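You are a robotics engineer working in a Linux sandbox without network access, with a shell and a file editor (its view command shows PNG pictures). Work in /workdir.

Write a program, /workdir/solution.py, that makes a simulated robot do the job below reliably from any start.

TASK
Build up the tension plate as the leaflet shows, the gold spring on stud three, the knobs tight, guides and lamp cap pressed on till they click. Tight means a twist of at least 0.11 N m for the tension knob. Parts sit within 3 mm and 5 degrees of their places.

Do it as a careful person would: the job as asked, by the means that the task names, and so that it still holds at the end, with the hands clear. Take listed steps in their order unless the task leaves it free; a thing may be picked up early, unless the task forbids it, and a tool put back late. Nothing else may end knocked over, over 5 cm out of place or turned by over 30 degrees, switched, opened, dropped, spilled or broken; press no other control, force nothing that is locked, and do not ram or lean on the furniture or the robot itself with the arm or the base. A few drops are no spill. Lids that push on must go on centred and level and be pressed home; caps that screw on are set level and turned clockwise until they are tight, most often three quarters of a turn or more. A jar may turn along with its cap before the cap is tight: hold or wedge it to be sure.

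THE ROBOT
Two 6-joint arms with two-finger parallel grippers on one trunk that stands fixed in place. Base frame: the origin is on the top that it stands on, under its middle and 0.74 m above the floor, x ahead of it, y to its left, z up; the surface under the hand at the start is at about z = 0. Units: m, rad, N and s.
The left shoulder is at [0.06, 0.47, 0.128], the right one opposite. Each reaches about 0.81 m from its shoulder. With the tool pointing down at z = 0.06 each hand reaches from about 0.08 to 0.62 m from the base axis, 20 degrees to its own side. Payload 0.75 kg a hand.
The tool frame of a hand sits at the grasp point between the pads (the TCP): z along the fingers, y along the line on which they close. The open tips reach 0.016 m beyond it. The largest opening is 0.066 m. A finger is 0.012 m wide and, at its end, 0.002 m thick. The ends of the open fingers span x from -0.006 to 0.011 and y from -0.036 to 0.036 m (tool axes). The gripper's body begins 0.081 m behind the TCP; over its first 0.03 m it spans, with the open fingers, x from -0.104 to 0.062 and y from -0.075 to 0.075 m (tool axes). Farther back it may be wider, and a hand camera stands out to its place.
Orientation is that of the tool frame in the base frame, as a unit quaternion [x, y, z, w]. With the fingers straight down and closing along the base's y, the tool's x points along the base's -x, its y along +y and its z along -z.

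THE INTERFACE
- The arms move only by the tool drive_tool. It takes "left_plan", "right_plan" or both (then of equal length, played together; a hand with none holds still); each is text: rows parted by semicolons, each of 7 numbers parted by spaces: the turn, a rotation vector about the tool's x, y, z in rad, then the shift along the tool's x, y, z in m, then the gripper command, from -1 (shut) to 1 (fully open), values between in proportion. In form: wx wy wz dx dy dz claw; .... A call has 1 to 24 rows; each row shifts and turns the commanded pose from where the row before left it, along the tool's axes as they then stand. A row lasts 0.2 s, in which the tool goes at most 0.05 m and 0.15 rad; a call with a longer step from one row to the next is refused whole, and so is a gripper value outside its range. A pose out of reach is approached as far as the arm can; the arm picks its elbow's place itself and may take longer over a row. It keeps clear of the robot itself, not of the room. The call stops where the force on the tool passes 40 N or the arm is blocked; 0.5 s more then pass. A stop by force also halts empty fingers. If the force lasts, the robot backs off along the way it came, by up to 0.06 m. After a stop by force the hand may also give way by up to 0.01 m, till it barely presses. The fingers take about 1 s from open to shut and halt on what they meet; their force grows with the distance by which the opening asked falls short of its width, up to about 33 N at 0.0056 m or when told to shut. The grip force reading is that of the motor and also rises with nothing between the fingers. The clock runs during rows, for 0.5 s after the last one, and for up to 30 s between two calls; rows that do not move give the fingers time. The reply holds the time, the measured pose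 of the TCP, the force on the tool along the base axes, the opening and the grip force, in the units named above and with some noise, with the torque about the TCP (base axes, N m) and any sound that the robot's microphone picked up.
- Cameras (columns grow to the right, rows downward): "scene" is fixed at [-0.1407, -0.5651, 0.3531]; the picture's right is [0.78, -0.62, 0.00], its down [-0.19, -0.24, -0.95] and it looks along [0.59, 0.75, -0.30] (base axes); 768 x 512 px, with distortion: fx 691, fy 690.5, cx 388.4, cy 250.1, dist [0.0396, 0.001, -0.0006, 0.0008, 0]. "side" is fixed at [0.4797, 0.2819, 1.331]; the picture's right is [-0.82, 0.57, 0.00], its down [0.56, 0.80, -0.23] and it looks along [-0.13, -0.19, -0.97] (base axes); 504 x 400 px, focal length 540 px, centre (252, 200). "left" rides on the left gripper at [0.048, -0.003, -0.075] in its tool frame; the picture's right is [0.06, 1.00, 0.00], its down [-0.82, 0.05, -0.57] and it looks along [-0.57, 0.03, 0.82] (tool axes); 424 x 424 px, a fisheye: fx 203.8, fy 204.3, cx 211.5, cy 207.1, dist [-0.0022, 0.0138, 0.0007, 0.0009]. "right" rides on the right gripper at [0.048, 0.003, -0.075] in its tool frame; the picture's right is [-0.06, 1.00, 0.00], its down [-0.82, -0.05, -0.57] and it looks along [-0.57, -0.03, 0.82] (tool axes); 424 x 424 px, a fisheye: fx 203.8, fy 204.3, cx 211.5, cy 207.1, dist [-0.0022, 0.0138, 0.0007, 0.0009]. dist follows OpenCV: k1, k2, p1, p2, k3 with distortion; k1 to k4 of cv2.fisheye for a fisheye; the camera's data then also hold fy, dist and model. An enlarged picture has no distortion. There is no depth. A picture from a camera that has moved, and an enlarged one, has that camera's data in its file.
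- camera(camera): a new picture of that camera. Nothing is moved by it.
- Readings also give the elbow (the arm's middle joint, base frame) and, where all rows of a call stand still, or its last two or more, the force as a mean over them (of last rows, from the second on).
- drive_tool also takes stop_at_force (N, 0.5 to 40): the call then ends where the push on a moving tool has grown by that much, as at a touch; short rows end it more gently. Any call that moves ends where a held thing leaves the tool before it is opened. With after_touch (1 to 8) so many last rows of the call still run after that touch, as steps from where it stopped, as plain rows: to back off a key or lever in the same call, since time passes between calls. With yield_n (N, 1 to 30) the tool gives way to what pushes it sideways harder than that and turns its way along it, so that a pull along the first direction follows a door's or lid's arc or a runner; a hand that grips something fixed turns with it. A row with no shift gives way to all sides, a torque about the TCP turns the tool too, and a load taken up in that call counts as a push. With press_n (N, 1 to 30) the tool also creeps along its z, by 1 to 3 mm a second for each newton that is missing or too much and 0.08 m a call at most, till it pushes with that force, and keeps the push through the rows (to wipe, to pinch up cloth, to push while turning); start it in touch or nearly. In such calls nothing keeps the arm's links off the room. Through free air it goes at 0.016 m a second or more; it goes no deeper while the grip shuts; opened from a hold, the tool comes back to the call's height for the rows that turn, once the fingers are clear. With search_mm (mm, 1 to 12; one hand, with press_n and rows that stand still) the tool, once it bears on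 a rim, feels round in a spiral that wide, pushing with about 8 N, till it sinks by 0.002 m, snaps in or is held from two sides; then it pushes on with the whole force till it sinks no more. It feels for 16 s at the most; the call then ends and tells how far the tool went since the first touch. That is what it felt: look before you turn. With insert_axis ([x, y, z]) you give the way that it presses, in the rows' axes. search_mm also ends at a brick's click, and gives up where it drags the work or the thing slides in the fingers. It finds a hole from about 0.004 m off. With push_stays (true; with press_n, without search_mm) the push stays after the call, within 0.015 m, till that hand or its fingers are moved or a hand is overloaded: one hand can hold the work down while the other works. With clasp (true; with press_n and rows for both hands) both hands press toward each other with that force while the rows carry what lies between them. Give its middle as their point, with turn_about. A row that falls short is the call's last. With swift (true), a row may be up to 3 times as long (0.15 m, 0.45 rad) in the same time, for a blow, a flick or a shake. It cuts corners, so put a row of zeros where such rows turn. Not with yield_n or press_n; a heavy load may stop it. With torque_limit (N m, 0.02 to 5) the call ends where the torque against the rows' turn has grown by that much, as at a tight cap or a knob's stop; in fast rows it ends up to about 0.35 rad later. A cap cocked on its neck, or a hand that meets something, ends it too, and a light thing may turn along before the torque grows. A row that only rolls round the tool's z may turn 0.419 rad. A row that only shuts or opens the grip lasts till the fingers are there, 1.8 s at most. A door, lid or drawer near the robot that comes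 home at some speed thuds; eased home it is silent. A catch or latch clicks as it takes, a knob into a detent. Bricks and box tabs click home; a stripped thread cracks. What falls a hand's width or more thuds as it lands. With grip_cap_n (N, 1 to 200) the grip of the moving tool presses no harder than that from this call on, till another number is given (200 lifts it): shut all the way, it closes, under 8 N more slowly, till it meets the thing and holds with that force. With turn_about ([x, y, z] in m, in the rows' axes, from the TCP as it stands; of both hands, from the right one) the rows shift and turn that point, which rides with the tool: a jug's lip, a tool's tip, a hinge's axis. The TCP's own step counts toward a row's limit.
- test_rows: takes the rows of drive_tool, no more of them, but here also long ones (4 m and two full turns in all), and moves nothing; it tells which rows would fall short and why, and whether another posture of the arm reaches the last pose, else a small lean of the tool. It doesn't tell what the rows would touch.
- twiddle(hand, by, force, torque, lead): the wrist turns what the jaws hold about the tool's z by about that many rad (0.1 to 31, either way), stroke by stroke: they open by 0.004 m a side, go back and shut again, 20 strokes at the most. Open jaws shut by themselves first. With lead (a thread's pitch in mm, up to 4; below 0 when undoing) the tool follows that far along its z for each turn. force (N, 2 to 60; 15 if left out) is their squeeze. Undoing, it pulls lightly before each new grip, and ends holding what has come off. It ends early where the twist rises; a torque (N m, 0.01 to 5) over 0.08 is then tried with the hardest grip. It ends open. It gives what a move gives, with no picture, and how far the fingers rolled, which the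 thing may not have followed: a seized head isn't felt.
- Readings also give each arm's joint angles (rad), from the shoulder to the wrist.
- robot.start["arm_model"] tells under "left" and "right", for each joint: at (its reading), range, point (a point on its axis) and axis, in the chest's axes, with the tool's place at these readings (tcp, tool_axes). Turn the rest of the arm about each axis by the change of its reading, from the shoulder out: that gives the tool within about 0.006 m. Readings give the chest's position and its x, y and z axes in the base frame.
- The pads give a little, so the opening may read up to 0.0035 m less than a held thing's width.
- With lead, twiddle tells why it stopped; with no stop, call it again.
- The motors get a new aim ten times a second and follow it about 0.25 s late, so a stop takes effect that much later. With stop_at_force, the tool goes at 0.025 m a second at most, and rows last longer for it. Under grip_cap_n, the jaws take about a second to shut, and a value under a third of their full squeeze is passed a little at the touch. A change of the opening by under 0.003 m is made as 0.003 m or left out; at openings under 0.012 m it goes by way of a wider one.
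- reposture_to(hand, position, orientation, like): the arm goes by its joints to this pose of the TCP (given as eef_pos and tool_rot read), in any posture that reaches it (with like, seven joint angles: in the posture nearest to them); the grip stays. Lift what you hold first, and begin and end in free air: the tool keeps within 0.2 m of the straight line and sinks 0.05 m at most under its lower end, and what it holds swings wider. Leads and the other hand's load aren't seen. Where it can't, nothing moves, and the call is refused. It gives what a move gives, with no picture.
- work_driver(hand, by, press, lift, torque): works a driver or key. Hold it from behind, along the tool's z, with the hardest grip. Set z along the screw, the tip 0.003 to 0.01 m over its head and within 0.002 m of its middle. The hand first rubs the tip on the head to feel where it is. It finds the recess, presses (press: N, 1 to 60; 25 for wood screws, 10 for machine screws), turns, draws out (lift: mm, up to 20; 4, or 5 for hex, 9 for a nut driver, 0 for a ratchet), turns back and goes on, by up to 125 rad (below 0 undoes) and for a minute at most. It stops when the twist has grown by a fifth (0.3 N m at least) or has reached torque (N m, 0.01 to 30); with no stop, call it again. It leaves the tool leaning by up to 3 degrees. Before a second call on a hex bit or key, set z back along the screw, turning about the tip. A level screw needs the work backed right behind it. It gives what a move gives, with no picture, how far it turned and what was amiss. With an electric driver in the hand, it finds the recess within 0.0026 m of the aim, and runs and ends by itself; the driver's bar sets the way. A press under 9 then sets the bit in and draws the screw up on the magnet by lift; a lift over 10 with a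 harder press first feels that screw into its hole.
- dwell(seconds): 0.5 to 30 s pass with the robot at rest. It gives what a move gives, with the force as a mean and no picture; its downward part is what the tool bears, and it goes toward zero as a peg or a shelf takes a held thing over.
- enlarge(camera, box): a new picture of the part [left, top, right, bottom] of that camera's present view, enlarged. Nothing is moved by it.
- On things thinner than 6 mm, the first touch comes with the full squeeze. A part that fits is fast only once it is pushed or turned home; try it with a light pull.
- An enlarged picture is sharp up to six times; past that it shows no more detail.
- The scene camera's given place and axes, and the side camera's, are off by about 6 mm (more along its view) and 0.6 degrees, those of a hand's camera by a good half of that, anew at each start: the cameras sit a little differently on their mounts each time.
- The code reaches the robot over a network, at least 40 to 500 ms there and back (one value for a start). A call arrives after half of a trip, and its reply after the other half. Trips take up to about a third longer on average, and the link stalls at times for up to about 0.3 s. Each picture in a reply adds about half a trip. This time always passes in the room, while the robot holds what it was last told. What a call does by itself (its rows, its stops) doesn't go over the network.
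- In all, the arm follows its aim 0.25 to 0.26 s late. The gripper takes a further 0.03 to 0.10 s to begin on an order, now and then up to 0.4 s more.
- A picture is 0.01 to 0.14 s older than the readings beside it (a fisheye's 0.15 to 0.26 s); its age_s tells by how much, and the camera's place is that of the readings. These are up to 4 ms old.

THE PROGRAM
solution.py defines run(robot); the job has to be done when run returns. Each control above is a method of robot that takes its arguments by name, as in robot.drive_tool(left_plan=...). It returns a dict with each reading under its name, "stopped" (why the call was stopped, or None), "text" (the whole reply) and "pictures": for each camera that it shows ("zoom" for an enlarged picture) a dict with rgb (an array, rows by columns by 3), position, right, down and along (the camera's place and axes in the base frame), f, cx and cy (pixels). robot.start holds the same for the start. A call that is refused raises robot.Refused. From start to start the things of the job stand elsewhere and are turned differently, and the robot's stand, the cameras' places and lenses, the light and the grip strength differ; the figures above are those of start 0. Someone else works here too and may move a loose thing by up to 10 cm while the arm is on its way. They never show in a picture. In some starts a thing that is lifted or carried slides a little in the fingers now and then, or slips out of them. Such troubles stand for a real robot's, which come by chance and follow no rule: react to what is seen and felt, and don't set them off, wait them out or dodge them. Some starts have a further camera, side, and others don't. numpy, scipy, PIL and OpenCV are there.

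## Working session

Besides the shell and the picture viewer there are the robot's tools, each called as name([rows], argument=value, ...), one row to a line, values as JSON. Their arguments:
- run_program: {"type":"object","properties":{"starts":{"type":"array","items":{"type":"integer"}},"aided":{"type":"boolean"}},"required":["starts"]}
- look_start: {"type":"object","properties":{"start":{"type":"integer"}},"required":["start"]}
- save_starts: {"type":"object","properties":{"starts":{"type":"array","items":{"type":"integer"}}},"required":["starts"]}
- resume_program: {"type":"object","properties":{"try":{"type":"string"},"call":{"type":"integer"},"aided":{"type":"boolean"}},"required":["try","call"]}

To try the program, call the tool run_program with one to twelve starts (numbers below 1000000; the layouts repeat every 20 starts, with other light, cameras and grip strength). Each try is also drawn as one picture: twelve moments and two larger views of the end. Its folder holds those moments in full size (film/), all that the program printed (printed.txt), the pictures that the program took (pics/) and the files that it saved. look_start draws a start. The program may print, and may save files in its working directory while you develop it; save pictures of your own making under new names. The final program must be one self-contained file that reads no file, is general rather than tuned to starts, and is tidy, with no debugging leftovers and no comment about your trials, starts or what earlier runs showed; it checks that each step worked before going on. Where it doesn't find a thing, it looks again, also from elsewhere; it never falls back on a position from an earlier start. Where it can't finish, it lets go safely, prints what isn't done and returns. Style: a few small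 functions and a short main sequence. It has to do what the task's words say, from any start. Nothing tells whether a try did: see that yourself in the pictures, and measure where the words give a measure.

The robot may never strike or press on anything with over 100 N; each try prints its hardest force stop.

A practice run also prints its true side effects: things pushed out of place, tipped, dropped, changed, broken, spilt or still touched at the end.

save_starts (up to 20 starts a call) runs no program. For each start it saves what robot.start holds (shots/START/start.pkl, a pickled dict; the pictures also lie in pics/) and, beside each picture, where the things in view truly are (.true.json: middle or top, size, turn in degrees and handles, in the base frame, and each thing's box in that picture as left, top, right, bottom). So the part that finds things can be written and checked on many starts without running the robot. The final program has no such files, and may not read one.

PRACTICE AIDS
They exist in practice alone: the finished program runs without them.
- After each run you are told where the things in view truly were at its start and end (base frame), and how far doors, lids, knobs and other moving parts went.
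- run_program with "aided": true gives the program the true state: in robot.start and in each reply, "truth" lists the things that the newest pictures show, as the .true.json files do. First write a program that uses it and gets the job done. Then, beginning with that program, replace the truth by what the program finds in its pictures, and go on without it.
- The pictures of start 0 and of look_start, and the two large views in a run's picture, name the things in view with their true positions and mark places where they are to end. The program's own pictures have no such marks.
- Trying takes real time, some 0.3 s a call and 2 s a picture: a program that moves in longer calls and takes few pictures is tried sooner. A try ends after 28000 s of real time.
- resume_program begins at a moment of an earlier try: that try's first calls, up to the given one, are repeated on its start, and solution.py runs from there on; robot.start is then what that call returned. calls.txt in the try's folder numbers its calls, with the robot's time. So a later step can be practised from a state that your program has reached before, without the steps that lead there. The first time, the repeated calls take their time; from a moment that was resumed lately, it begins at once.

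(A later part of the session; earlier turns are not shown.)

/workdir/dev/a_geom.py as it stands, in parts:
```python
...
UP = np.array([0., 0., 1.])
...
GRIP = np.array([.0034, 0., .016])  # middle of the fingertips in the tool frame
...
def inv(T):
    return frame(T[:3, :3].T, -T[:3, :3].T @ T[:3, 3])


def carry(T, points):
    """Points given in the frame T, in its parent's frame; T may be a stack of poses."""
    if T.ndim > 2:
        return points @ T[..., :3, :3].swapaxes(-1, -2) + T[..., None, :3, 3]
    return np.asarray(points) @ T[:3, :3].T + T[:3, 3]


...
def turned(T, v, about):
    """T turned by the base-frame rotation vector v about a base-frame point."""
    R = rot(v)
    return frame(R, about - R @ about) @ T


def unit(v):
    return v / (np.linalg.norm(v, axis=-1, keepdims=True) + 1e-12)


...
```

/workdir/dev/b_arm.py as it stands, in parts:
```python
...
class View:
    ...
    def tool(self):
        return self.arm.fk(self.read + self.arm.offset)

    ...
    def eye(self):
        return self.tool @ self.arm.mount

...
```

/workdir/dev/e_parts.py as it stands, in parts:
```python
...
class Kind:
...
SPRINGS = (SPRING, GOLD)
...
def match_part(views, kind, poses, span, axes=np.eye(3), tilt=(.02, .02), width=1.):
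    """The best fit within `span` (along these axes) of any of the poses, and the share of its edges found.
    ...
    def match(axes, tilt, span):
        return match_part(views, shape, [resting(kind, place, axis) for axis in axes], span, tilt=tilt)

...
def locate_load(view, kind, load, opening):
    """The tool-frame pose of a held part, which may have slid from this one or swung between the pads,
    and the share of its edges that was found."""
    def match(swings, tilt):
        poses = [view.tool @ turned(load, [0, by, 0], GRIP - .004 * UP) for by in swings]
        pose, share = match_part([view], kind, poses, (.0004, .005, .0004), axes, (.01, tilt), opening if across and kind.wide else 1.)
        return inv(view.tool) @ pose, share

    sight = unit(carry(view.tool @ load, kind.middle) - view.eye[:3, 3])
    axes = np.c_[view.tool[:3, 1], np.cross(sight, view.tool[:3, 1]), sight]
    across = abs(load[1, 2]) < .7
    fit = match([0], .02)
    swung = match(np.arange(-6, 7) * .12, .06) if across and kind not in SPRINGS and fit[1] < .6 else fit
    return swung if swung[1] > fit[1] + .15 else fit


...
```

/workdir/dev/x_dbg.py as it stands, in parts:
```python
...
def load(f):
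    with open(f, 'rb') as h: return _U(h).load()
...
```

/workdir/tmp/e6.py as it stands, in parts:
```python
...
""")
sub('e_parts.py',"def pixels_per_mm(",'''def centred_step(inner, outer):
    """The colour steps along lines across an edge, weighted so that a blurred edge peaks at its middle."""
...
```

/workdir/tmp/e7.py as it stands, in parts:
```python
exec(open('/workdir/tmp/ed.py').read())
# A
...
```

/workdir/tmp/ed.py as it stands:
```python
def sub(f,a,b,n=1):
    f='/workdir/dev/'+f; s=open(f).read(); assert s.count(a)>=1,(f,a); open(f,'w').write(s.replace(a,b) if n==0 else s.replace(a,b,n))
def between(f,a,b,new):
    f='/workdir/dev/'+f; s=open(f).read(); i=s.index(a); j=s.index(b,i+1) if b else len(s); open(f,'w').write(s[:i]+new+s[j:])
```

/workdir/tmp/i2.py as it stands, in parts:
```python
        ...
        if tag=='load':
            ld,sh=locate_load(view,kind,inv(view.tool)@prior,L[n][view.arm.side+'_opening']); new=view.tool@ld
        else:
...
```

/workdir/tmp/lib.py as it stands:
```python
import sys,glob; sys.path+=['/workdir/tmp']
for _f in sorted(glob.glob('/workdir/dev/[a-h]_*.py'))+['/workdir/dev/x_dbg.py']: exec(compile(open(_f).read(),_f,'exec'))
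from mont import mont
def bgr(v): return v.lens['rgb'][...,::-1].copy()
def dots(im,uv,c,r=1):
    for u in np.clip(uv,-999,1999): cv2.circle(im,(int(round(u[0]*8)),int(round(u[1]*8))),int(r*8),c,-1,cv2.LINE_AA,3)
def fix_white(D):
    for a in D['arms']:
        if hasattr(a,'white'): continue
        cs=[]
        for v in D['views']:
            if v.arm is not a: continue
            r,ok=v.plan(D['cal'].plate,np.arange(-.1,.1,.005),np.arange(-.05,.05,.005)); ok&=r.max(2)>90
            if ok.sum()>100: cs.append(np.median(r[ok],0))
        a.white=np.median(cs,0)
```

```bash
cd /workdir && sed -i "s/L\[n\]\[view.arm.side+'_opening'\]/next(L[m][view.arm.side+'_opening'] for m in range(n,0,-1) if view.arm.side+'_opening' in L[m])/" tmp/i2.py && python3 tmp/i2.py '033_*' load | cut -c1-150
```

```text
221 1191 load thread guide 0.15 0.15 [ 0. -0.  0.  0. -0.  0.]
221 1198 load thread guide 0.08 0.24 [ 5.28  0.1   3.14 -0.51  0.67  0.  ]
221 1393 load thread guide 0.16 0.39 [-1.15  0.07  1.92 -0.15 -0.08 -0.  ]
221 1523 load thread guide 0.44 0.59 [  4.01   0.06   0.45   0.27 -10.3   -0.11]
221 1608 load thread guide 0.41 0.64 [  3.84   0.02   0.92   0.45 -10.54  -0.08]
223 1218 load thread guide 0.29 0.29 [-0.  0. -0.  0.  0. -0.]
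225 1304 load thread guide 0.25 0.41 [ 1.79 -0.09  0.81  0.36  0.6   0.  ]
225 1324 load thread guide 0.38 0.61 [ 2.17 -0.05 -0.11 -0.1  -4.96 -0.02]
228 1149 load thread guide 0.35 0.51 [  4.57   0.11   0.96   0.08 -12.36  -0.1 ]
228 1382 load lamp cap 0.3 0.3 [-0.  0. -0.  0. -0.  0.]
232 1260 load thread guide 0.22 0.35 [-0.47 -0.03  1.57  0.11  0.36  0.  ]
235 519 load silver spring 0.32 0.65 [-0.82 -0.11 -0.04  0.26  0.48  0.  ]
236 1173 load thread guide 0.5 0.69 [ 2.65 -0.13 -0.08 -0.06 -5.81  0.02]
238 1053 load thread guide 0.29 0.44 [-2.25  0.08  2.88 -0.73 13.61 -0.02]
238 1129 load thread guide 0.19 0.19 [-0.  0.  0.  0.  0.  0.]
238 1132 load thread guide 0.27 0.27 [ 0. -0. -0. -0. -0. -0.]
238 1208 load thread guide 0.28 0.49 [ 0.23 -0.23 -0.74  0.12 28.64 -0.07]
239 1241 load thread guide 0.46 0.61 [ 3.98 -0.1   0.28 -0.11 -9.99 -0.13]
('load', 'felt washer') 72 [0.79 0.88 0.92 0.79 0.88 0.92]
('load', 'tension disc') 72 [0.65 0.75 0.85 0.65 0.75 0.85]
('load', 'spring seat') 72 [0.54 0.62 0.75 0.54 0.62 0.75]
('load', 'silver spring') 56 [0.32 0.49 0.6  0.35 0.51 0.6 ]
('load', 'gold spring') 31 [0.39 0.49 0.64 0.39 0.49 0.64]
('load', 'tension knob') 91 [0.56 0.66 0.77 0.56 0.66 0.77]
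('load', 'thread guide') 168 [0.08 0.33 0.47 0.15 0.35 0.5 ]
('load', 'lamp cap') 28 [0.3  0.65 0.82 0.3  0.65 0.82]
```

View /workdir/tmp/o_load.png

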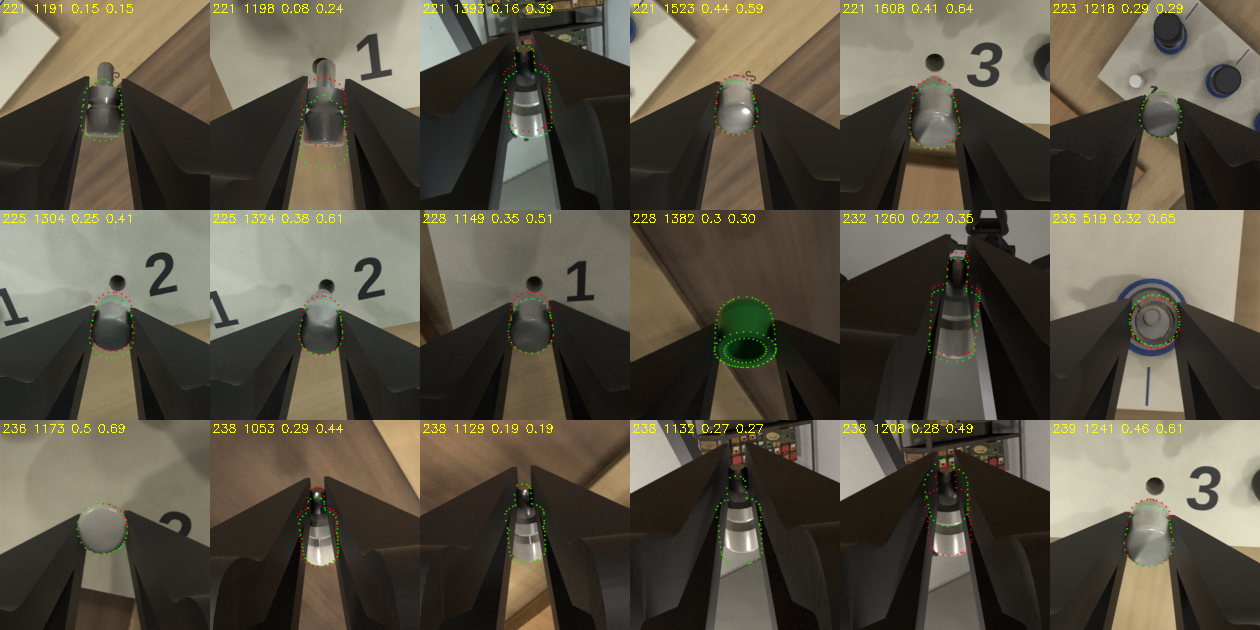

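```bash
cd /workdir && cat > tmp/e8.py <<'EOF'
exec(open('/workdir/tmp/ed.py').read())
sub('e_parts.py', '''    swung = match(np.arange(-6, 7) * .12, .06) if across and kind not in SPRINGS and fit[1] < .6 else fit
    return swung if swung[1] > fit[1] + .15 else fit
''', '''    swings, gain = (np.r_[-6:7], .15) if kind.wide else (np.r_[3:11], .22)
    swung = match(swings * .12, .06) if across and kind not in SPRINGS and fit[1] < .6 else fit
    return swung if swung[1] > fit[1] + gain else fit
''')
sub('e_parts.py', "    fit = match([0], .02)\n", "    fit = match([0], .02)\n")
EOF
python3 tmp/e8.py; cat > tmp/i3.py <<'EOF'
exec(open('tmp/lib.py').read())
def dbg(*a): pass
ims=[]
for run,N in (('033_start221',(1191,1198)),('033_start225',(1324,1343))):
    for n,tag,d in load(f'runs/{run}/seen.pkl'):
        if tag=='load' and n in N:
            view,kind,prior,res=d; load_=inv(view.tool)@prior
            sight = unit(carry(prior, kind.middle) - view.eye[:3, 3]); axes = np.c_[view.tool[:3, 1], np.cross(sight, view.tool[:3, 1]), sight]
            out=[]
            for by in np.arange(-4,12)*.12:
                pose, share = match_part([view], kind, [view.tool @ turned(load_, [0, by, 0], GRIP - .004 * UP)], (.0004, .008, .0004), axes, (.01, .06))
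                out.append(share)
            print(run,n,np.array(out))
EOF
python3 tmp/i3.py
```

```text
033_start221 1191 [0.18 0.1  0.22 0.33 0.29 0.25 0.14 0.16 0.2  0.23 0.28 0.22 0.32 0.32 0.22 0.24]
033_start221 1198 [0.22 0.12 0.19 0.25 0.3  0.31 0.17 0.17 0.16 0.18 0.35 0.28 0.35 0.28 0.24 0.22]
033_start225 1324 [0.36 0.43 0.4  0.61 0.43 0.48 0.38 0.27 0.19 0.25 0.16 0.16 0.15 0.24 0.22 0.19]
033_start225 1343 [0.24 0.39 0.23 0.39 0.41 0.41 0.59 0.52 0.6  0.36 0.24 0.18 0.3  0.23 0.16 0.14]
```

```bash
cd /workdir && wc -l dev/*.py && cat build.sh && cat dev/a_geom.py dev/b_arm.py
```

```text
    99 dev/a_geom.py
   322 dev/b_arm.py
   139 dev/c_fit.py
   115 dev/d_calib.py
   311 dev/e_parts.py
    11 dev/exp1.py
    57 dev/exp10.py
    16 dev/exp11.py
    37 dev/exp2.py
    13 dev/exp3.py
    27 dev/exp4.py
    65 dev/exp5.py
    43 dev/exp6.py
    11 dev/exp7.py
    22 dev/exp8.py
    25 dev/exp9.py
   225 dev/f_plan.py
   227 dev/g_hand.py
   325 dev/h_job.py
    61 dev/kin0.py
   107 dev/kin1.py
    16 dev/vis0.py
    59 dev/vis1.py
    87 dev/x_dbg.py
    42 dev/y_chaos.py
    16 dev/y_exp.py
  2478 total
#!/bin/bash
cat dev/[a-h]_*.py dev/x_dbg.py "$@" > solution.py && python3 -m py_compile solution.py
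from collections import namedtuple
from copy import copy
from itertools import cycle, product

import cv2
import numpy as np
from scipy.spatial.transform import Rotation

UP = np.array([0., 0., 1.])
DOWN = np.diag([-1., 1., -1.])      # tool axes with the fingers straight down
GRIP = np.array([.0034, 0., .016])  # middle of the fingertips in the tool frame
YAWS = np.arange(-12, 12) * np.pi / 12


# ---------------------------------------------------------------- geometry

def frame(R=None, p=(0, 0, 0)):
    T = np.eye(4)
    if R is not None:
        T[:3, :3] = R
    T[:3, 3] = p
    return T


def rot(v):
    return cv2.Rodrigues(np.asarray(v, float))[0]


def rotvec(R):
    return Rotation.from_matrix(R).as_rotvec()


def inv(T):
    return frame(T[:3, :3].T, -T[:3, :3].T @ T[:3, 3])


def carry(T, points):
    """Points given in the frame T, in its parent's frame; T may be a stack of poses."""
    if T.ndim > 2:
        return points @ T[..., :3, :3].swapaxes(-1, -2) + T[..., None, :3, 3]
    return np.asarray(points) @ T[:3, :3].T + T[:3, 3]


def nudge(T, x):
    """T shifted by x[:3] and turned by x[3:] in its own axes."""
    return T @ frame(rot(x[3:6]), x[:3])


def gap(A, B):
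    """The nudge that takes A to B."""
    D = inv(A) @ B
    return np.r_[D[:3, 3], rotvec(D[:3, :3])]


def raised(T, height):
    return frame(p=UP * height) @ T


def turned(T, v, about):
    """T turned by the base-frame rotation vector v about a base-frame point."""
    R = rot(v)
    return frame(R, about - R @ about) @ T


def unit(v):
    return v / (np.linalg.norm(v, axis=-1, keepdims=True) + 1e-12)


def angle(a, b):
    return np.arctan2(np.linalg.norm(np.cross(a, b)), np.dot(a, b))


def flat_distance(a, b):
    return np.linalg.norm((np.asarray(a) - b)[..., :2], axis=-1)


def hanging(p, yaw=0., pitch=0.):
    """Tool pose with the fingers down at p."""
    return frame(rot(UP * yaw) @ DOWN @ rot([0, pitch, 0]), p)


def cube(middle, half):
    return middle + half * np.array(list(product((-1, 1), repeat=3)))


def spread(shift, turn):
    """Covariance of a pose that is uncertain by these shifts and turns."""
    return np.diag(np.r_[np.ones(3) * shift, np.ones(3) * turn] ** 2)


def solve(residual, x, steps=4):
    """Gauss-Newton on a vector of residuals; returns x and its information matrix."""
    for _ in range(steps):
        r = residual(x)
        J = np.array([(residual(x + 1e-6 * e) - r) / 1e-6 for e in np.eye(len(x))]).T
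        x = x - np.linalg.solve(J.T @ J, J.T @ r)
    return x, J.T @ J


# ---------------------------------------------------------------- pictures

class View:
    """One picture of a hand camera, with the joint readings it was taken at."""

    def __init__(self, arm, picture):
        self.arm, self.lens = arm, picture
        self.rgb = cv2.GaussianBlur(picture['rgb'].astype(np.float32), (0, 0), .6)
        self.read = arm.ik(camera_pose(picture) @ inv(arm.given_mount), arm.read)

    @property
    def tool(self):
        return self.arm.fk(self.read + self.arm.offset)

    @property
    def eye(self):
        return self.tool @ self.arm.mount

    def sample(self, uv, image=None):
        image = self.rgb if image is None else image
        at = np.asarray(uv, np.float32).reshape(-1, uv.shape[-2], 2)
        out = cv2.remap(image, at[..., 0], at[..., 1], cv2.INTER_CUBIC, borderMode=cv2.BORDER_REPLICATE)
        return out.reshape(uv.shape[:-1] + image.shape[2:])

    def shows(self, P):
        uv = project(self.lens, P)
        size = np.array(self.rgb.shape[1::-1])
        return np.all((uv > 4) & (uv < size - 5), axis=-1) & (unit(P)[..., 2] > .5)

    def plan(self, T, xs, ys):
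        """The picture spread on the xy plane of the base-frame pose T, and where it is valid."""
        X, Y = np.meshgrid(xs, ys)
        P = carry(inv(self.eye) @ T, np.dstack([X, Y, 0 * X]))
        return self.sample(project(self.lens, P)), self.shows(P)


def camera_pose(picture):
    axes = np.array([picture['right'], picture['down'], picture['along']]).T
    return frame(Rotation.from_matrix(axes).as_matrix(), picture['position'])


def project(lens, P):
    """Pixels of camera-frame points."""
    centre = [lens['cx'], lens['cy']]
    if lens.get('model') != 'fisheye':
        return P[..., :2] / np.maximum(P[..., 2:], 1e-6) * lens['f'] + centre
    r = np.linalg.norm(P[..., :2], axis=-1, keepdims=True) + 1e-12
    t = np.arctan2(r, P[..., 2:])
    t = t * (1 + sum(k * t ** (2 * i + 2) for i, k in enumerate(lens['dist'])))
    return P[..., :2] / r * t * [lens['f'], lens['fy']] + centre


# ---------------------------------------------------------------- arms

JOINTS = [0, 1, 3, 4, 5, 6]
SLACK = np.array([4, 10, 5, 4, 3, 5]) * 1e-3  # how far friction lets each joint trail its command
STIFFNESS = np.array([80, 265, 227, 60, 90, 15])  # of each joint, N m per rad
UPPER_ARM, FOREARM, HAND = .3058, .3, .2
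STRETCH = .599                                 # longest distance from shoulder to wrist
SAFE = .125                                    # TCP height at which a held part clears the work
BODY = np.array([[x, y, z] for z in (-.081, -.14) for side in (-1, 1) for x, y in
                 [(-.104, .03 * side), (-.07, .03 * side), (-.03, .075 * side), (.03, .075 * side), (.062, .03 * side),
                  (.083 * side - .021, 0)]])


def finger_points(opening, backs):
    """Points on the fingers at these distances from their tips, in the tool frame."""
    return np.array([GRIP + [(.005 + .25 * back) * i, (opening / 2 + thickness) * j, -back]
                     for back in backs for thickness in (0, .002 + .4 * back) for i in (-1, 0, 1) for j in (-1, 1)])


def room_around(T):
    """How far the gripper's body stays from the leaflets, the trunk, the bench and the clutter at its ends."""
    x, y, z = np.moveaxis(carry(T, BODY), -1, 0)
    return np.min([.53 + .25 * z - x, np.hypot(x, y) - .06, z - .035, np.maximum(.33 - np.abs(y), z - .07)], (0, -1))


class Arm:
    """An arm, moved in true poses: its readings corrected by the calibrated joint offsets."""

    def __init__(self, robot, side):
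        self.robot, self.side, self.sign = robot, side, 1 if side == 'left' else -1
        model, chest = robot.start['arm_model'][side], np.array(robot.start['chest position'])
        self.home = np.array(model['at'])[JOINTS]
        self.points = np.array(model['point'])[JOINTS] + chest
        self.axes = unit(np.array(model['axis'])[JOINTS])
        self.limits = np.array(model['range'])[JOINTS]
        axes = Rotation.from_matrix(np.array(model['tool_axes']).T).as_matrix()
        self.home_tool = frame(axes, model['tcp'] + chest)
        self.shoulder = self.points[1]
        self.mirror = np.array([-self.sign, 1, 1, -self.sign, 1, -self.sign])
        self.lens = robot.start['pictures'][side]
        self.given_mount = self.mount = inv(self.home_tool) @ camera_pose(self.lens)
        self.offset, self.lead, self.claw = np.zeros(6), np.zeros(6), 1.
        self.load, self.clicked = None, False
        self.note(robot.start)

    def fk(self, q, jacobian=False):
        T, axes, points = np.eye(4), [], []
        for axis, point, turn in zip(self.axes, self.points, q - self.home):
            axes.append(T[:3, :3] @ axis)
            points.append(carry(T, point))
            R = rot(axis * turn)
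            T = T @ frame(R, point - R @ point)
        T = T @ self.home_tool
        if not jacobian:
            return T
        return T, np.vstack([np.cross(axes, T[:3, 3] - points).T, np.transpose(axes)])

    def ik(self, T, q):
        for _ in range(60):
            F, J = self.fk(q, True)
            miss = np.r_[T[:3, 3] - F[:3, 3], rotvec(T[:3, :3] @ F[:3, :3].T)]
            if np.abs(miss).max() < 1e-6:
                break
            step = np.linalg.solve(J.T @ J + 1e-7 * np.eye(6), J.T @ miss)
            q = q + step * min(1, .3 / np.abs(step).max())
        return q

    def wrist(self, T):
        return T[..., :3, 3] - HAND * T[..., :3, 2] - self.shoulder

    def leaned(self, T, reach=STRETCH, about=GRIP):
        """T, leaned about one of its points just so far that the wrist is within reach of the shoulder."""
        tips = carry(T, about)
        for _ in range(200):
            if np.linalg.norm(self.wrist(T)) <= reach:
                break
            T = turned(T, .004 * unit(np.cross(T[:3, 2], tips - self.shoulder)), tips)
        return T

    def rough_postures(self, poses):
        """The elbow-up joint angles of an ideal arm for a stack of poses."""
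        x, y, z = self.wrist(poses).T
        bend = np.arccos(np.clip((x * x + y * y + z * z - UPPER_ARM ** 2 - FOREARM ** 2) / (2 * UPPER_ARM * FOREARM), -1, 1))
        heading = np.arctan2(y, x)
        pitch = np.arctan2(np.hypot(x, y), z) + np.arctan2(UPPER_ARM * np.sin(bend), FOREARM + UPPER_ARM * np.cos(bend))
        M = Rotation.from_euler('ZY', np.c_[heading, pitch]).inv().as_matrix() @ poses[:, :3, :3]
        return np.c_[heading, pitch - bend - .196, bend + .196, np.arctan2(M[:, 1, 2], M[:, 0, 2]),
                     np.arccos(np.clip(M[:, 2, 2], -1, 1)), np.arctan2(M[:, 2, 1], -M[:, 2, 0])] * self.mirror

    def allows(self, q, margin):
        read = q - self.offset
        inside = np.all((read > self.limits[:, 0] + margin) & (read < self.limits[:, 1] - margin), axis=-1)
        return inside & (q[..., 4] > .15 + margin) & (np.abs(q[..., 3]) < 2.1 - margin)

    def posture(self, T):
        """The joint angles for T, or None if it is out of reach."""
        if np.linalg.norm(self.wrist(T)) > STRETCH + 1e-4:
            return None
        q = self.ik(T, self.rough_postures(T[None])[0])
        return q if self.allows(q, .03) and np.abs(gap(self.fk(q), T)).max() < 1e-4 else None

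    def strain(self, poses):
        """How hard each pose is for this arm: 0 is easy, and it is infinite out of reach."""
        stretch, q = np.linalg.norm(self.wrist(poses), axis=-1), self.rough_postures(poses)
        cost = np.maximum(stretch - .54, 0) / .01 + np.maximum(stretch - .575, 0) / .002 + np.maximum(.8 - q[:, 4], 0) / .08
        return np.where((stretch < .594) & self.allows(q, .25), cost, np.inf)

    def note(self, reply):
        self.reply = reply
        self.clicked |= 'snap' in str(reply.get('heard'))
        T = frame(Rotation.from_quat(self.reading('tool_rot')).as_matrix(), self.reading('eef_pos'))
        self.read = self.ik(T, np.array(self.reading('joint angles'))[JOINTS])

    def reading(self, name):
        return self.reply[f'{self.side}_{name}']

    @property
    def q(self):
        return self.read + self.offset

    @property
    def pose(self):
        return self.fk(self.q)

    @property
    def wrench(self):
        return np.r_[self.reading('ft_force'), self.reading('moment')]

    def push(self, way=-UP):
        """The force with which the hand bears this way."""
        return -way @ self.reading('ft_force')

    def drive(self, rows, hold=0, **options):
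        """Play rows of (turn, shift) and then stand still for `hold` rows."""
        rows = list(rows) + [np.zeros(6)] * hold
        plan = ';'.join(' '.join(f'{x:.4f}' for x in (*row, self.claw)) for row in rows)
        self.note(self.robot.drive_tool(**{f'{self.side}_plan': plan}, **options))
        if self.load is not None and 'left the tool' in str(self.reply['stopped']):
            self.load = None
            raise Trouble(f'a part slipped out of the {self.side} hand')
        return self.reply['stopped']

    def follow(self, path, **options):
        """Go through a list of postures, leading each joint by its friction."""
        for first in range(0, len(path), 22):
            command, last, lead, rows = self.fk(self.read + self.lead), self.read, self.lead.copy(), []
            for q in path[first:first + 22]:
                q = q - self.offset
                lead += np.clip(4 * np.abs(q - last) / SLACK, 0, 1) * (.9 * SLACK * np.sign(q - last) - lead)
                step, last = gap(command, self.fk(q + lead)), q
                step = np.round(step / max(1, np.linalg.norm(step[:3]) / .049, np.linalg.norm(step[3:]) / .148), 4)
                command = nudge(command, step)
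                rows.append(np.roll(step, 3))
            stopped = self.drive(rows, hold=2 * (first + 22 >= len(path)), **options)
            self.lead = np.clip(last + lead - self.read, -SLACK, SLACK) * (not stopped)
            if stopped:
                return stopped

    def line(self, start, goal):
        """Postures that take the TCP straight from one posture to another."""
        a, b = self.fk(start)[:3, 3], self.fk(goal)[:3, 3]
        turn = np.abs(goal - start)
        n = int(max(np.linalg.norm(b - a) / .03, turn.sum() / .17, turn.max() / .09)) + 1
        path = []
        for t in np.arange(1, n) / n:
            q = start + (goal - start) * t
            path.append(self.ik(self.leaned(frame(self.fk(q)[:3, :3], a + (b - a) * t)), q))
        return path + [goal]

    def path(self, *poses):
        """Postures that lead through the poses on straight lines."""
        path = [self.q]
        for T in poses:
            q = self.posture(self.leaned(T))
            if q is None:
                raise Trouble(f'a pose is out of the {self.side} arm\'s reach')
            path += self.line(path[-1], q)
        return path[1:]

    def move(self, *poses):
        self.must(self.follow(self.path(*poses)))

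    def travel(self, T):
        """Go to T by way of a height that clears everything on the bench."""
        here = self.pose
        ends = [raised(P, max(SAFE - P[2, 3], 0)) for P in (here, T)]
        path = self.path(*ends, T)
        if min(room_around(self.fk(q)) for q in path) < min(0, room_around(here), room_around(T)) - .002:
            inner = [frame(P[:3, :3], np.clip(P[:3, 3], [.23, -1, .17], [.4, 1, 1])) for P in ends]
            path = self.path(ends[0], *inner, ends[1], T)
        self.must(self.follow(path))

    def must(self, stopped):
        if stopped:
            raise Trouble(f'the {self.side} arm was {stopped}')

    def shift(self, by, rows=1, hold=1, **options):
        """Move the TCP by a small base-frame vector without any commanded turn."""
        _, true = self.fk(self.q, True)
        T, read = self.fk(self.read, True)
        turn = np.linalg.solve(np.vstack([true[:3], read[3:]]), np.r_[by, 0, 0, 0])
        step = T[:3, :3].T @ read[:3] @ turn
        aim = self.read + self.lead + turn
        steps = np.diff(np.round(np.outer(np.arange(rows + 1) / rows, step), 4), axis=0)
        stopped = self.drive([np.r_[0, 0, 0, s] for s in steps], hold, **options)
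        self.lead = np.clip(aim - self.read, -SLACK, SLACK) * (not stopped)
        return stopped

    def close_in(self, point, goal, gaps, force=None, way=-UP):
        """Bring a point of the tool frame along `way` to each of these gaps (mm) from the goal, steering as it goes.
        Tells whether it met a resistance of this force."""
        free, options = self.push(way), {'stop_at_force': force} if force else {}
        for left in gaps:
            miss = goal - carry(self.pose, point)
            ahead, aside = max(miss @ way - left / 1000, 0), miss - way * (miss @ way)
            if ahead > .0006 or np.linalg.norm(aside) > .0007:
                if self.shift(way * ahead + .7 * aside, rows=2, **options) or self.push(way) - free > (force or 15):
                    return True
        return False

    def bear(self, force, point, free):
        """Press straight down at a point of the tool frame with this force above the `free` wrench. This is
        commanded by the joint torques that it takes, since a plain command downward would also push sideways."""
        T, J = self.fk(self.read, True)
        wanted = free + force * np.r_[UP, np.cross(T[:3, :3] @ point, UP)]
        turn = J.T @ (self.wrench - wanted) / STIFFNESS
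        self.lead = np.zeros(6)
        return self.drive([np.roll(gap(T, self.fk(self.read + turn)), 3) / 3] * 3, hold=3)

    def creep(self, force, way, **options):
        """Creep along a base-frame direction until the hand bears with this force."""
        self.lead = np.zeros(6)
        self.drive([], hold=8, press_n=force, insert_axis=(way @ self.pose[:3, :3]).tolist(), **options)

    def roll(self, by, step=.4, sink=0., **options):
        rows = int(abs(by) / step) + 1
        return self.drive([np.r_[0, 0, by, 0, 0, sink] / rows] * rows, hold=2, **options)

    def withdraw(self, by):
        """Leave along a base-frame vector, slowly at first."""
        self.move(*(frame(p=by * t) @ self.pose for t in (.04, .08, .14, .22, .35, .6, 1)))

    def set_jaws(self, opening, force=200):
        self.claw = float(np.clip(opening / .033 - 1, -1, 1))
        rest, self.lead = gap(self.fk(self.read + self.lead), self.fk(self.read)), np.zeros(6)
        self.drive([np.roll(rest, 3)], hold=6, grip_cap_n=force)
        return self.reading('opening')

    def park(self):
        rest = hanging([.3, .45 * self.sign, .26])
        if np.linalg.norm(gap(self.pose, rest)[:3]) > .03:
            self.travel(rest)

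    def look(self, points=None, margin=6):
        """A picture: the whole view, or enlarged on these base-frame points."""
        if points is None:
            view = View(self, self.robot.camera(camera=self.side)['pictures'][self.side])
        else:
            uv = project(self.lens, carry(inv(self.pose @ self.mount), points))
            middle, half = (uv.min(0) + uv.max(0)) / 2, max(np.ptp(uv, axis=0).max() / 2 + margin, 30)
            box = np.clip([*(middle - half), *(middle + half)], 0, 424)
            view = View(self, self.robot.enlarge(camera=self.side, box=box.tolist())['pictures']['zoom'])
        self.lead, self.read = np.clip(self.lead + self.read - view.read, -SLACK, SLACK), view.read
        return view


class Trouble(Exception):
    """A step did not go as planned."""
```

```bash
cd /workdir && cat dev/h_job.py
```

```text
# ---------------------------------------------------------------- the job

# A step puts a part on a site of the plate. Heights above the plate: foot is where the part's lower end comes to rest
# when it is set on, gate where that end meets the stud or hole, floor the lowest that the fingertips may go.
Step = namedtuple('Step', 'name kind site foot gate floor')
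STEPS = [Step(f'{kind.name} on stud {n + 1}', kind, STUDS[n], foot, STUD_HEIGHT, floor)
         for kinds, foot, floor in (([WASHER] * 3, 0, .0008), ([DISC] * 3, .004, .0008), ([SEAT] * 3, .012, .0128),
                                    ([SPRING, SPRING, GOLD], .014, .0215), ([KNOB] * 3, .038, 0))
         for n, kind in enumerate(kinds)]
STEPS += [Step(f'{GUIDE.name} in hole {n + 1}', GUIDE, HOLES[n], -.01, 0, .001) for n in range(3)]
STEPS += [Step(CAP.name, CAP, LAMP, 0, .01, .001)]
PUSH_FITS = (GUIDE, CAP)
THREAD, PITCH = .006, .001  # how far a knob goes down its stud, in all and by one turn
STROKE = 5.4                # how far the wrist turns a knob at a time


def above(bench, step, height):
    """The pose at this height over the step's site."""
    return bench.plate @ frame(p=step.site + UP * height)


def fetch(bench, step):
    """Get a part for this step into the hand that will fit it, by way of the bench or the other hand if need be."""
    kind, goal = step.kind, above(bench, step, step.foot)
    near = goal[:3, 3]
    for relays in range(3):
        pose = find(bench, kind, near)
        take = grip_costs(bench, kind, pose)
        put = grip_costs(bench, kind, goal, step.gate + .016 - step.foot) + POOR_VIEW
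        way, stage = route(bench, kind, take, put, is_upright(pose)), None
        dbg(' route', round(way.cost, 1), way.picker.side, DEGREES[way.grip], way.fitter.side, DEGREES[way.pitch], 'least', round(take.min() + put.min(), 1))
        if way.cost > take.min() + put.min() + RELAY_COST + 3 + 10 * relays:
            spots = free_spots(bench, bench.arms[take.min(1).argmin()])
            way, stage = min([(way, None)] + relay(bench, kind, pose, take, put, spots), key=lambda option: option[0].cost)
            dbg(' relay', len(spots), round(way.cost, 1), way.picker.side, way.grip // 72, DEGREES[way.grip % 72], stage is not None and stage[:3, 2:].T.ravel())
        if way.cost == np.inf:
            break
        pick(bench, way.picker, kind, pose, way.grip)
        if way.fitter is not way.picker:
            hand_over(way.picker, way.fitter, kind, way.pitch)
        if stage is None:
            return way.fitter
        set_down(bench, way.fitter, kind, stage)
        near = stage[:3, 3]
    raise Trouble(f'the {kind.name} is out of reach')


def feel_foot(arm, gate):
    """Touch down beside the opening. The height of the touch tells how far the part is along the camera's line of
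    sight, which a picture does not."""
    foot = arm.load[:3, 3]
    arm.close_in(foot, gate + .0045 * arm.pose[:3, 1], (11, 7, 4, 2), 8)
    arm.creep(4, -UP)
    held = arm.pose @ arm.load
    error, sight = held[2, 3] - gate[2], held[:3, 3] - (arm.pose @ arm.mount)[:3, 3]
    dbg('   felt', (held[:3, 3] - gate) * 1e3, extra(arm))
    if abs(error) < .003:
        arm.load = inv(arm.pose) @ frame(p=-sight * error / sight[2]) @ held
    arm.withdraw(UP * .016)


def lower(bench, arm, step):
    """Lower the held part onto its stud or into its hole, feeling for the way in if need be. Tells whether it is in."""
    def is_in():
        dbg('   down', (carry(arm.pose, foot) - gate) * 1e3, 'of', round(depth * 1e3, 1), arm.reading('ft_force'), extra(arm))
        return (carry(arm.pose, foot) - gate) @ down > (.002 if shallow else .005)

    gate, down = above(bench, step, step.gate)[:3, 3], -bench.plate[:3, 2]
    shallow = step.kind in (KNOB, GUIDE)
    if shallow:
        feel_foot(arm, gate)
    foot = arm.load[:3, 3]
    fingers = lowest_tip(arm.pose, step.kind.opening) - carry(arm.pose, foot)[2]
    depth = step.gate - max(step.foot + .0008, step.floor - fingers)
    gaps = [-mm for mm in (2, 5, 9, 16, 24, 31, 36) if mm < depth * 1000 - 2] + [-depth * 1000] * 2
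    arm.close_in(foot, gate, (11, 8, 6, 4, 2, 1), way=down)
    dbg('   gate', (carry(arm.pose, foot) - gate) * 1e3, 'tilt', (arm.pose @ arm.load)[:2, 2] * 57)
    arm.close_in(foot, gate, gaps, 8, down)
    for search in ({}, {'search_mm': 3}):
        if is_in():
            return True
        arm.creep(6, down, **search)
        if not shallow:
            arm.close_in(foot, gate, gaps, 8, down)
    return is_in()


def press(arm, point, free, floor):
    """Bear down at a point of the tool frame, harder and harder, until there is a click or the fingertips reach this height."""
    for force in (8, 13, 18, 23, 28, 32, 36, 40, 45):
        if arm.clicked or carry(arm.pose, GRIP)[2] < floor or arm.bear(force, point, free):
            break
        dbg('   press', force, carry(arm.pose, point) * 1e3, arm.wrench - free, extra(arm))
    arm.bear(0, point, free)


def insert(bench, arm, step):
    """Bring the held part to its site, set it on, push it home if it is a push fit, and let go."""
    def options(height):
        return above(bench, step, height) @ SPINS @ inv(arm.load)

    over = options(step.gate + .016)
    cost = bench.cost(arm, options(step.foot)) + bench.cost(arm, over)
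    spin = (cost + 8 * np.maximum(.8 - rim_in_view(arm, bench.plate, over), 0)).argmin()
    if cost[spin] == np.inf:
        raise Trouble(f'the {step.kind.name} can not be brought to its place')
    dbg('  insert', arm.side, 'cost', round(cost[spin], 1), 'stretch', round(np.linalg.norm(arm.wrist(over[spin])), 3), 'lean', round(np.degrees(lean(over[spin]))))
    bench.use(arm).travel(options(.06)[spin])
    refit_plate(bench, arm)
    for attempt in range(3):
        if step.gate < .03 or attempt:
            arm.move(options(step.gate + .018)[spin])
            refit_plate(bench, arm)
        check_load(arm, step.kind)
        free = arm.wrench
        if lower(bench, arm, step):
            if step.kind in PUSH_FITS:
                press(arm, arm.load[:3, 3], free, above(bench, step, step.floor)[2, 3])
            elif arm.wrench[2] - free[2] > 4:
                arm.bear(0, arm.load[:3, 3], free)
            return release(arm)
        arm.withdraw(UP * .02)
    raise Trouble(f'the {step.kind.name} would not go on')


def inspect(bench, step):
    """How far above the step's foot height its part sits, or None if it isn't there."""
    kind = step.kind
    place = above(bench, step, step.foot + kind.height / 2)[:3, 3]
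    arm, T = bench.pivot(place, .095, 1.3, 10)
    views = look_round(arm, T, place, 2, lambda: refit_plate(bench, arm))
    pose = above(bench, step, step.foot)
    if kind in SPRINGS:
        dbg('  inspect', kind.name, np.array([coil_texture(view, pose) for view in views]) * 100)
        dbg_save('inspect', (views, kind, pose, pose))
        return 0. if shows_coils(views, pose) else None
    seen, share = match_part(views, kind, [raised(pose, by) for by in np.linspace(-.006, .006, 5)], np.full(3, .002))
    dbg('  inspect', kind.name, arm.side, gap(pose, seen) * [1e3, 1e3, 1e3, 57, 57, 57], round(share, 2))
    dbg_save('inspect', (views, kind, pose, seen))
    return gap(pose, seen)[2] if share > .33 else None


def pull_tight(arm):
    """Turn the knob on with the full grip, a little at a time, bearing down to keep the plate from turning along.
    Tells whether the twist grew to well over 0.11 N m."""
    arm.must(arm.roll(.1))
    friction, twists = max(arm.wrench[5], .03), [0.]
    arm.set_jaws(0)
    arm.bear(7, GRIP, arm.wrench)
    while min(twists[-2:]) < .17 and len(twists) < (24 if max(twists) > .07 else 7):
        arm.must(arm.roll(.05))
        twists.append(arm.wrench[5] - friction)
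    dbg('   twist', round(friction, 2), np.array(twists))
    return min(twists[-2:]) >= .17


def centre_on_knob(arm, goal):
    """Bring the open fingers round the knob, with the wrist's axis on its stud."""
    axis = UP * GRIP[2]
    miss = carry(arm.pose, axis) - goal
    if np.hypot(*miss[:2]) > .002 or abs(miss[2]) > .003:
        if miss[2] < .01:
            arm.withdraw(UP * .014)
        arm.close_in(axis, goal, (20, 12, 8, 5, 2, 0, 0), 12)
        dbg('    centred', miss * 1e3, (carry(arm.pose, axis) - goal) * 1e3)
        if carry(arm.pose, axis)[2] > goal[2] + .005:
            raise Trouble('the fingers do not get round the knob')


def tighten(bench, step, rise):
    """Screw the knob down stroke by stroke with a light grip, and pull it tight once it gets stiff."""
    arm, T = bench.pivot(above(bench, step, step.foot + KNOB.hold)[:3, 3], GRIP[2], STROKE / 2, 100)
    dbg('  tighten', arm.side, 'lean', round(np.degrees(lean(T)), 1), 'stretch', round(np.linalg.norm(arm.wrist(T)), 3))
    arm.claw = KNOB.opening / .033 - 1
    arm.travel(raised(T, .035))
    refit_plate(bench, arm)
    middle, stiff = arm.read[5], False
    for stroke in range(20):
        arm.must(arm.roll((middle - arm.read[5]) * arm.mirror[5] - STROKE / 2))
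        centre_on_knob(arm, above(bench, step, step.foot + KNOB.hold + max(rise, -THREAD))[:3, 3])
        if stiff and pull_tight(arm):
            return release(arm)
        if not .018 < arm.set_jaws(0, 12) < .028:
            raise Trouble('the knob is not on its stud')
        wound, span = arm.read[5], (middle - arm.read[5]) * arm.mirror[5] + STROKE / 2
        stiff = arm.roll(span, .3, span * PITCH / 2 / np.pi, torque_limit=.12) or rise < -THREAD - .001
        rise -= abs(arm.read[5] - wound) * PITCH / 2 / np.pi
        dbg('   stroke', stroke, 'rise', round(rise * 1e3, 1), 'q6', round(arm.read[5], 2), arm.wrench, arm.reading('opening'), str(stiff)[:70])
        arm.set_jaws(KNOB.opening)
    raise Trouble('the knob does not get tight')


def press_home(bench, step):
    """Press on the part's top with the shut fingers, until it clicks."""
    def top():
        return above(bench, step, step.foot + step.kind.height)[:3, 3]

    poses = frame(p=top()) @ SPINS @ PITCHES[:, None] @ frame(p=-GRIP)
    arm = bench.use(min(bench.arms, key=lambda arm: (bench.cost(arm, poses) + 20 * lean(poses)).min()))
    arm.claw = -1.
    arm.travel(raised(bench.easiest(arm, poses, 20 * lean(poses)), .035))
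    refit_plate(bench, arm)
    arm.close_in(GRIP, top(), (22, 16, 12), 10)
    free, arm.clicked = arm.wrench, False
    arm.close_in(GRIP, top(), (9, 7, 5, 3, 1, -1), 5)
    dbg('   top', arm.side, 'lean', round(np.degrees(lean(arm.pose))), (carry(arm.pose, GRIP) - top()) * 1e3, arm.wrench - free)
    press(arm, GRIP, free, top()[2] - .004)
    arm.withdraw(UP * .05)


def pressed_home(bench, rise):
    return rise is not None and rise < (.0025 if any(arm.clicked for arm in bench.arms) else .0007)


def fasten(bench, step, rise):
    """Make a part fast that has been set on and sits this far above its foot height, and see that it is."""
    if step.kind is KNOB:
        tighten(bench, step, rise)
        rise = inspect(bench, step)
        done = rise is not None and rise + THREAD < .002
    elif step.kind in PUSH_FITS:
        if not (any(arm.clicked for arm in bench.arms) and pressed_home(bench, rise)):
            press_home(bench, step)
            rise = inspect(bench, step)
        done = pressed_home(bench, rise)
    else:
        done = rise < .0028
    if not done:
        raise Trouble(f'the {step.kind.name} does not sit home')


def clear_hands(bench):
    """Take both hands off the work; one that still holds a part keeps it. Gives that arm, if there is one."""
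    for arm in bench.arms:
        if arm.reading('opening') < .002:
            arm.load = None
    holder = next((arm for arm in bench.arms if arm.load is not None), None)
    for arm in sorted(bench.arms, key=lambda arm: arm is holder):
        if arm is not holder:
            arm.load = None
            if arm.claw == -1 and arm.reading('opening') > .002:
                arm.set_jaws(arm.reading('opening') + .01)
        if arm.pose[2, 3] < SAFE or arm is not holder and abs(arm.pose[1, 3]) < .2:
            arm.withdraw(.05 * (UP if arm.pose[2, 3] < SAFE else -arm.pose[:3, 2]))
        if arm is not holder:
            arm.park()
    return holder


def recover(bench, step):
    """Get back to a known state after trouble. Gives an arm that can go on with the part it holds, if there is one."""
    holder = clear_hands(bench)
    moved = follow_plate(bench, bench.use(holder or bench.arms[0]))
    if holder and moved < .005:
        put_away(bench, holder, step.kind)
    return holder if moved >= .005 else None


def carry_out(bench, step, again):
    """Do one step. When it is tried again, it goes on from whatever state it was left in."""
    arm = recover(bench, step) if again else None
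    rise = inspect(bench, step) if again and not arm else None
    if rise is None:
        if again and not arm:
            survey(bench)
        for hand in bench.arms:
            hand.clicked = False
        insert(bench, arm or fetch(bench, step), step)
        rise = inspect(bench, step)
    if rise is None:
        raise Trouble(f'the {step.kind.name} is not in its place')
    fasten(bench, step, rise)
    bench.done.append(step)


def prepare(bench):
    """Find the plate and the parts, and calibrate both arms on the plate."""
    views, aside = [], next(bench.asides)
    for arm in bench.arms:
        arm.offset, arm.mount = np.zeros(6), arm.given_mount
        arm.park()
    for arm in bench.arms[::-1]:
        views += sweep(bench.use(arm), aside)
        if arm.mount is arm.given_mount:
            raise Trouble('the fingertips could not be seen')
    calibration = Calibration(bench.arms, find_plate(bench, views))
    for arm in bench.arms:
        calibration.extend(bench.use(arm))
    bench.plate = calibration.plate
    note_parts(bench, views)
    note_trays(bench)
    dbg('plate', bench.plate[:3, 3] * 1e3, 'heading', round(np.degrees(heading(bench.plate)), 1), 'tilt', bench.plate[:2, 2] * 57, 'misfit', np.square(calibration.misses(calibration.x)).sum(1).round())


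def wind_up(bench, kind):
    """Put down a part that is still held and take both hands out of the way."""
    holder = clear_hands(bench)
    if holder:
        put_away(bench, holder, kind)
        holder.park()


def persist(name, tries, action):
    """Try an action until it goes through without trouble; it is told whether it is being tried again."""
    for attempt in range(tries):
        try:
            action(attempt > 0)
            return True
        except Exception as trouble:
            print(f'{name}: {trouble}')
            dbg('TROUBLE', name, trouble, '' if isinstance(trouble, Trouble) else 'BUG ' + __import__('traceback').format_exc())
    return False


def run(robot):
    robot = dbg_start(robot)
    bench, steps = Bench(robot), list(STEPS)
    if persist('looking round', 3, lambda again: prepare(bench)):
        while steps and persist(steps[0].name, 8, lambda again: carry_out(bench, steps[0], again)):
            print('done:', steps.pop(0).name)
            dbg_step(bench, steps)
    persist('clearing the hands', 3, lambda again: wind_up(bench, steps and steps[0].kind))
    for step in steps:
        print('NOT DONE:', step.name)
    dbg_step(bench, steps)
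```

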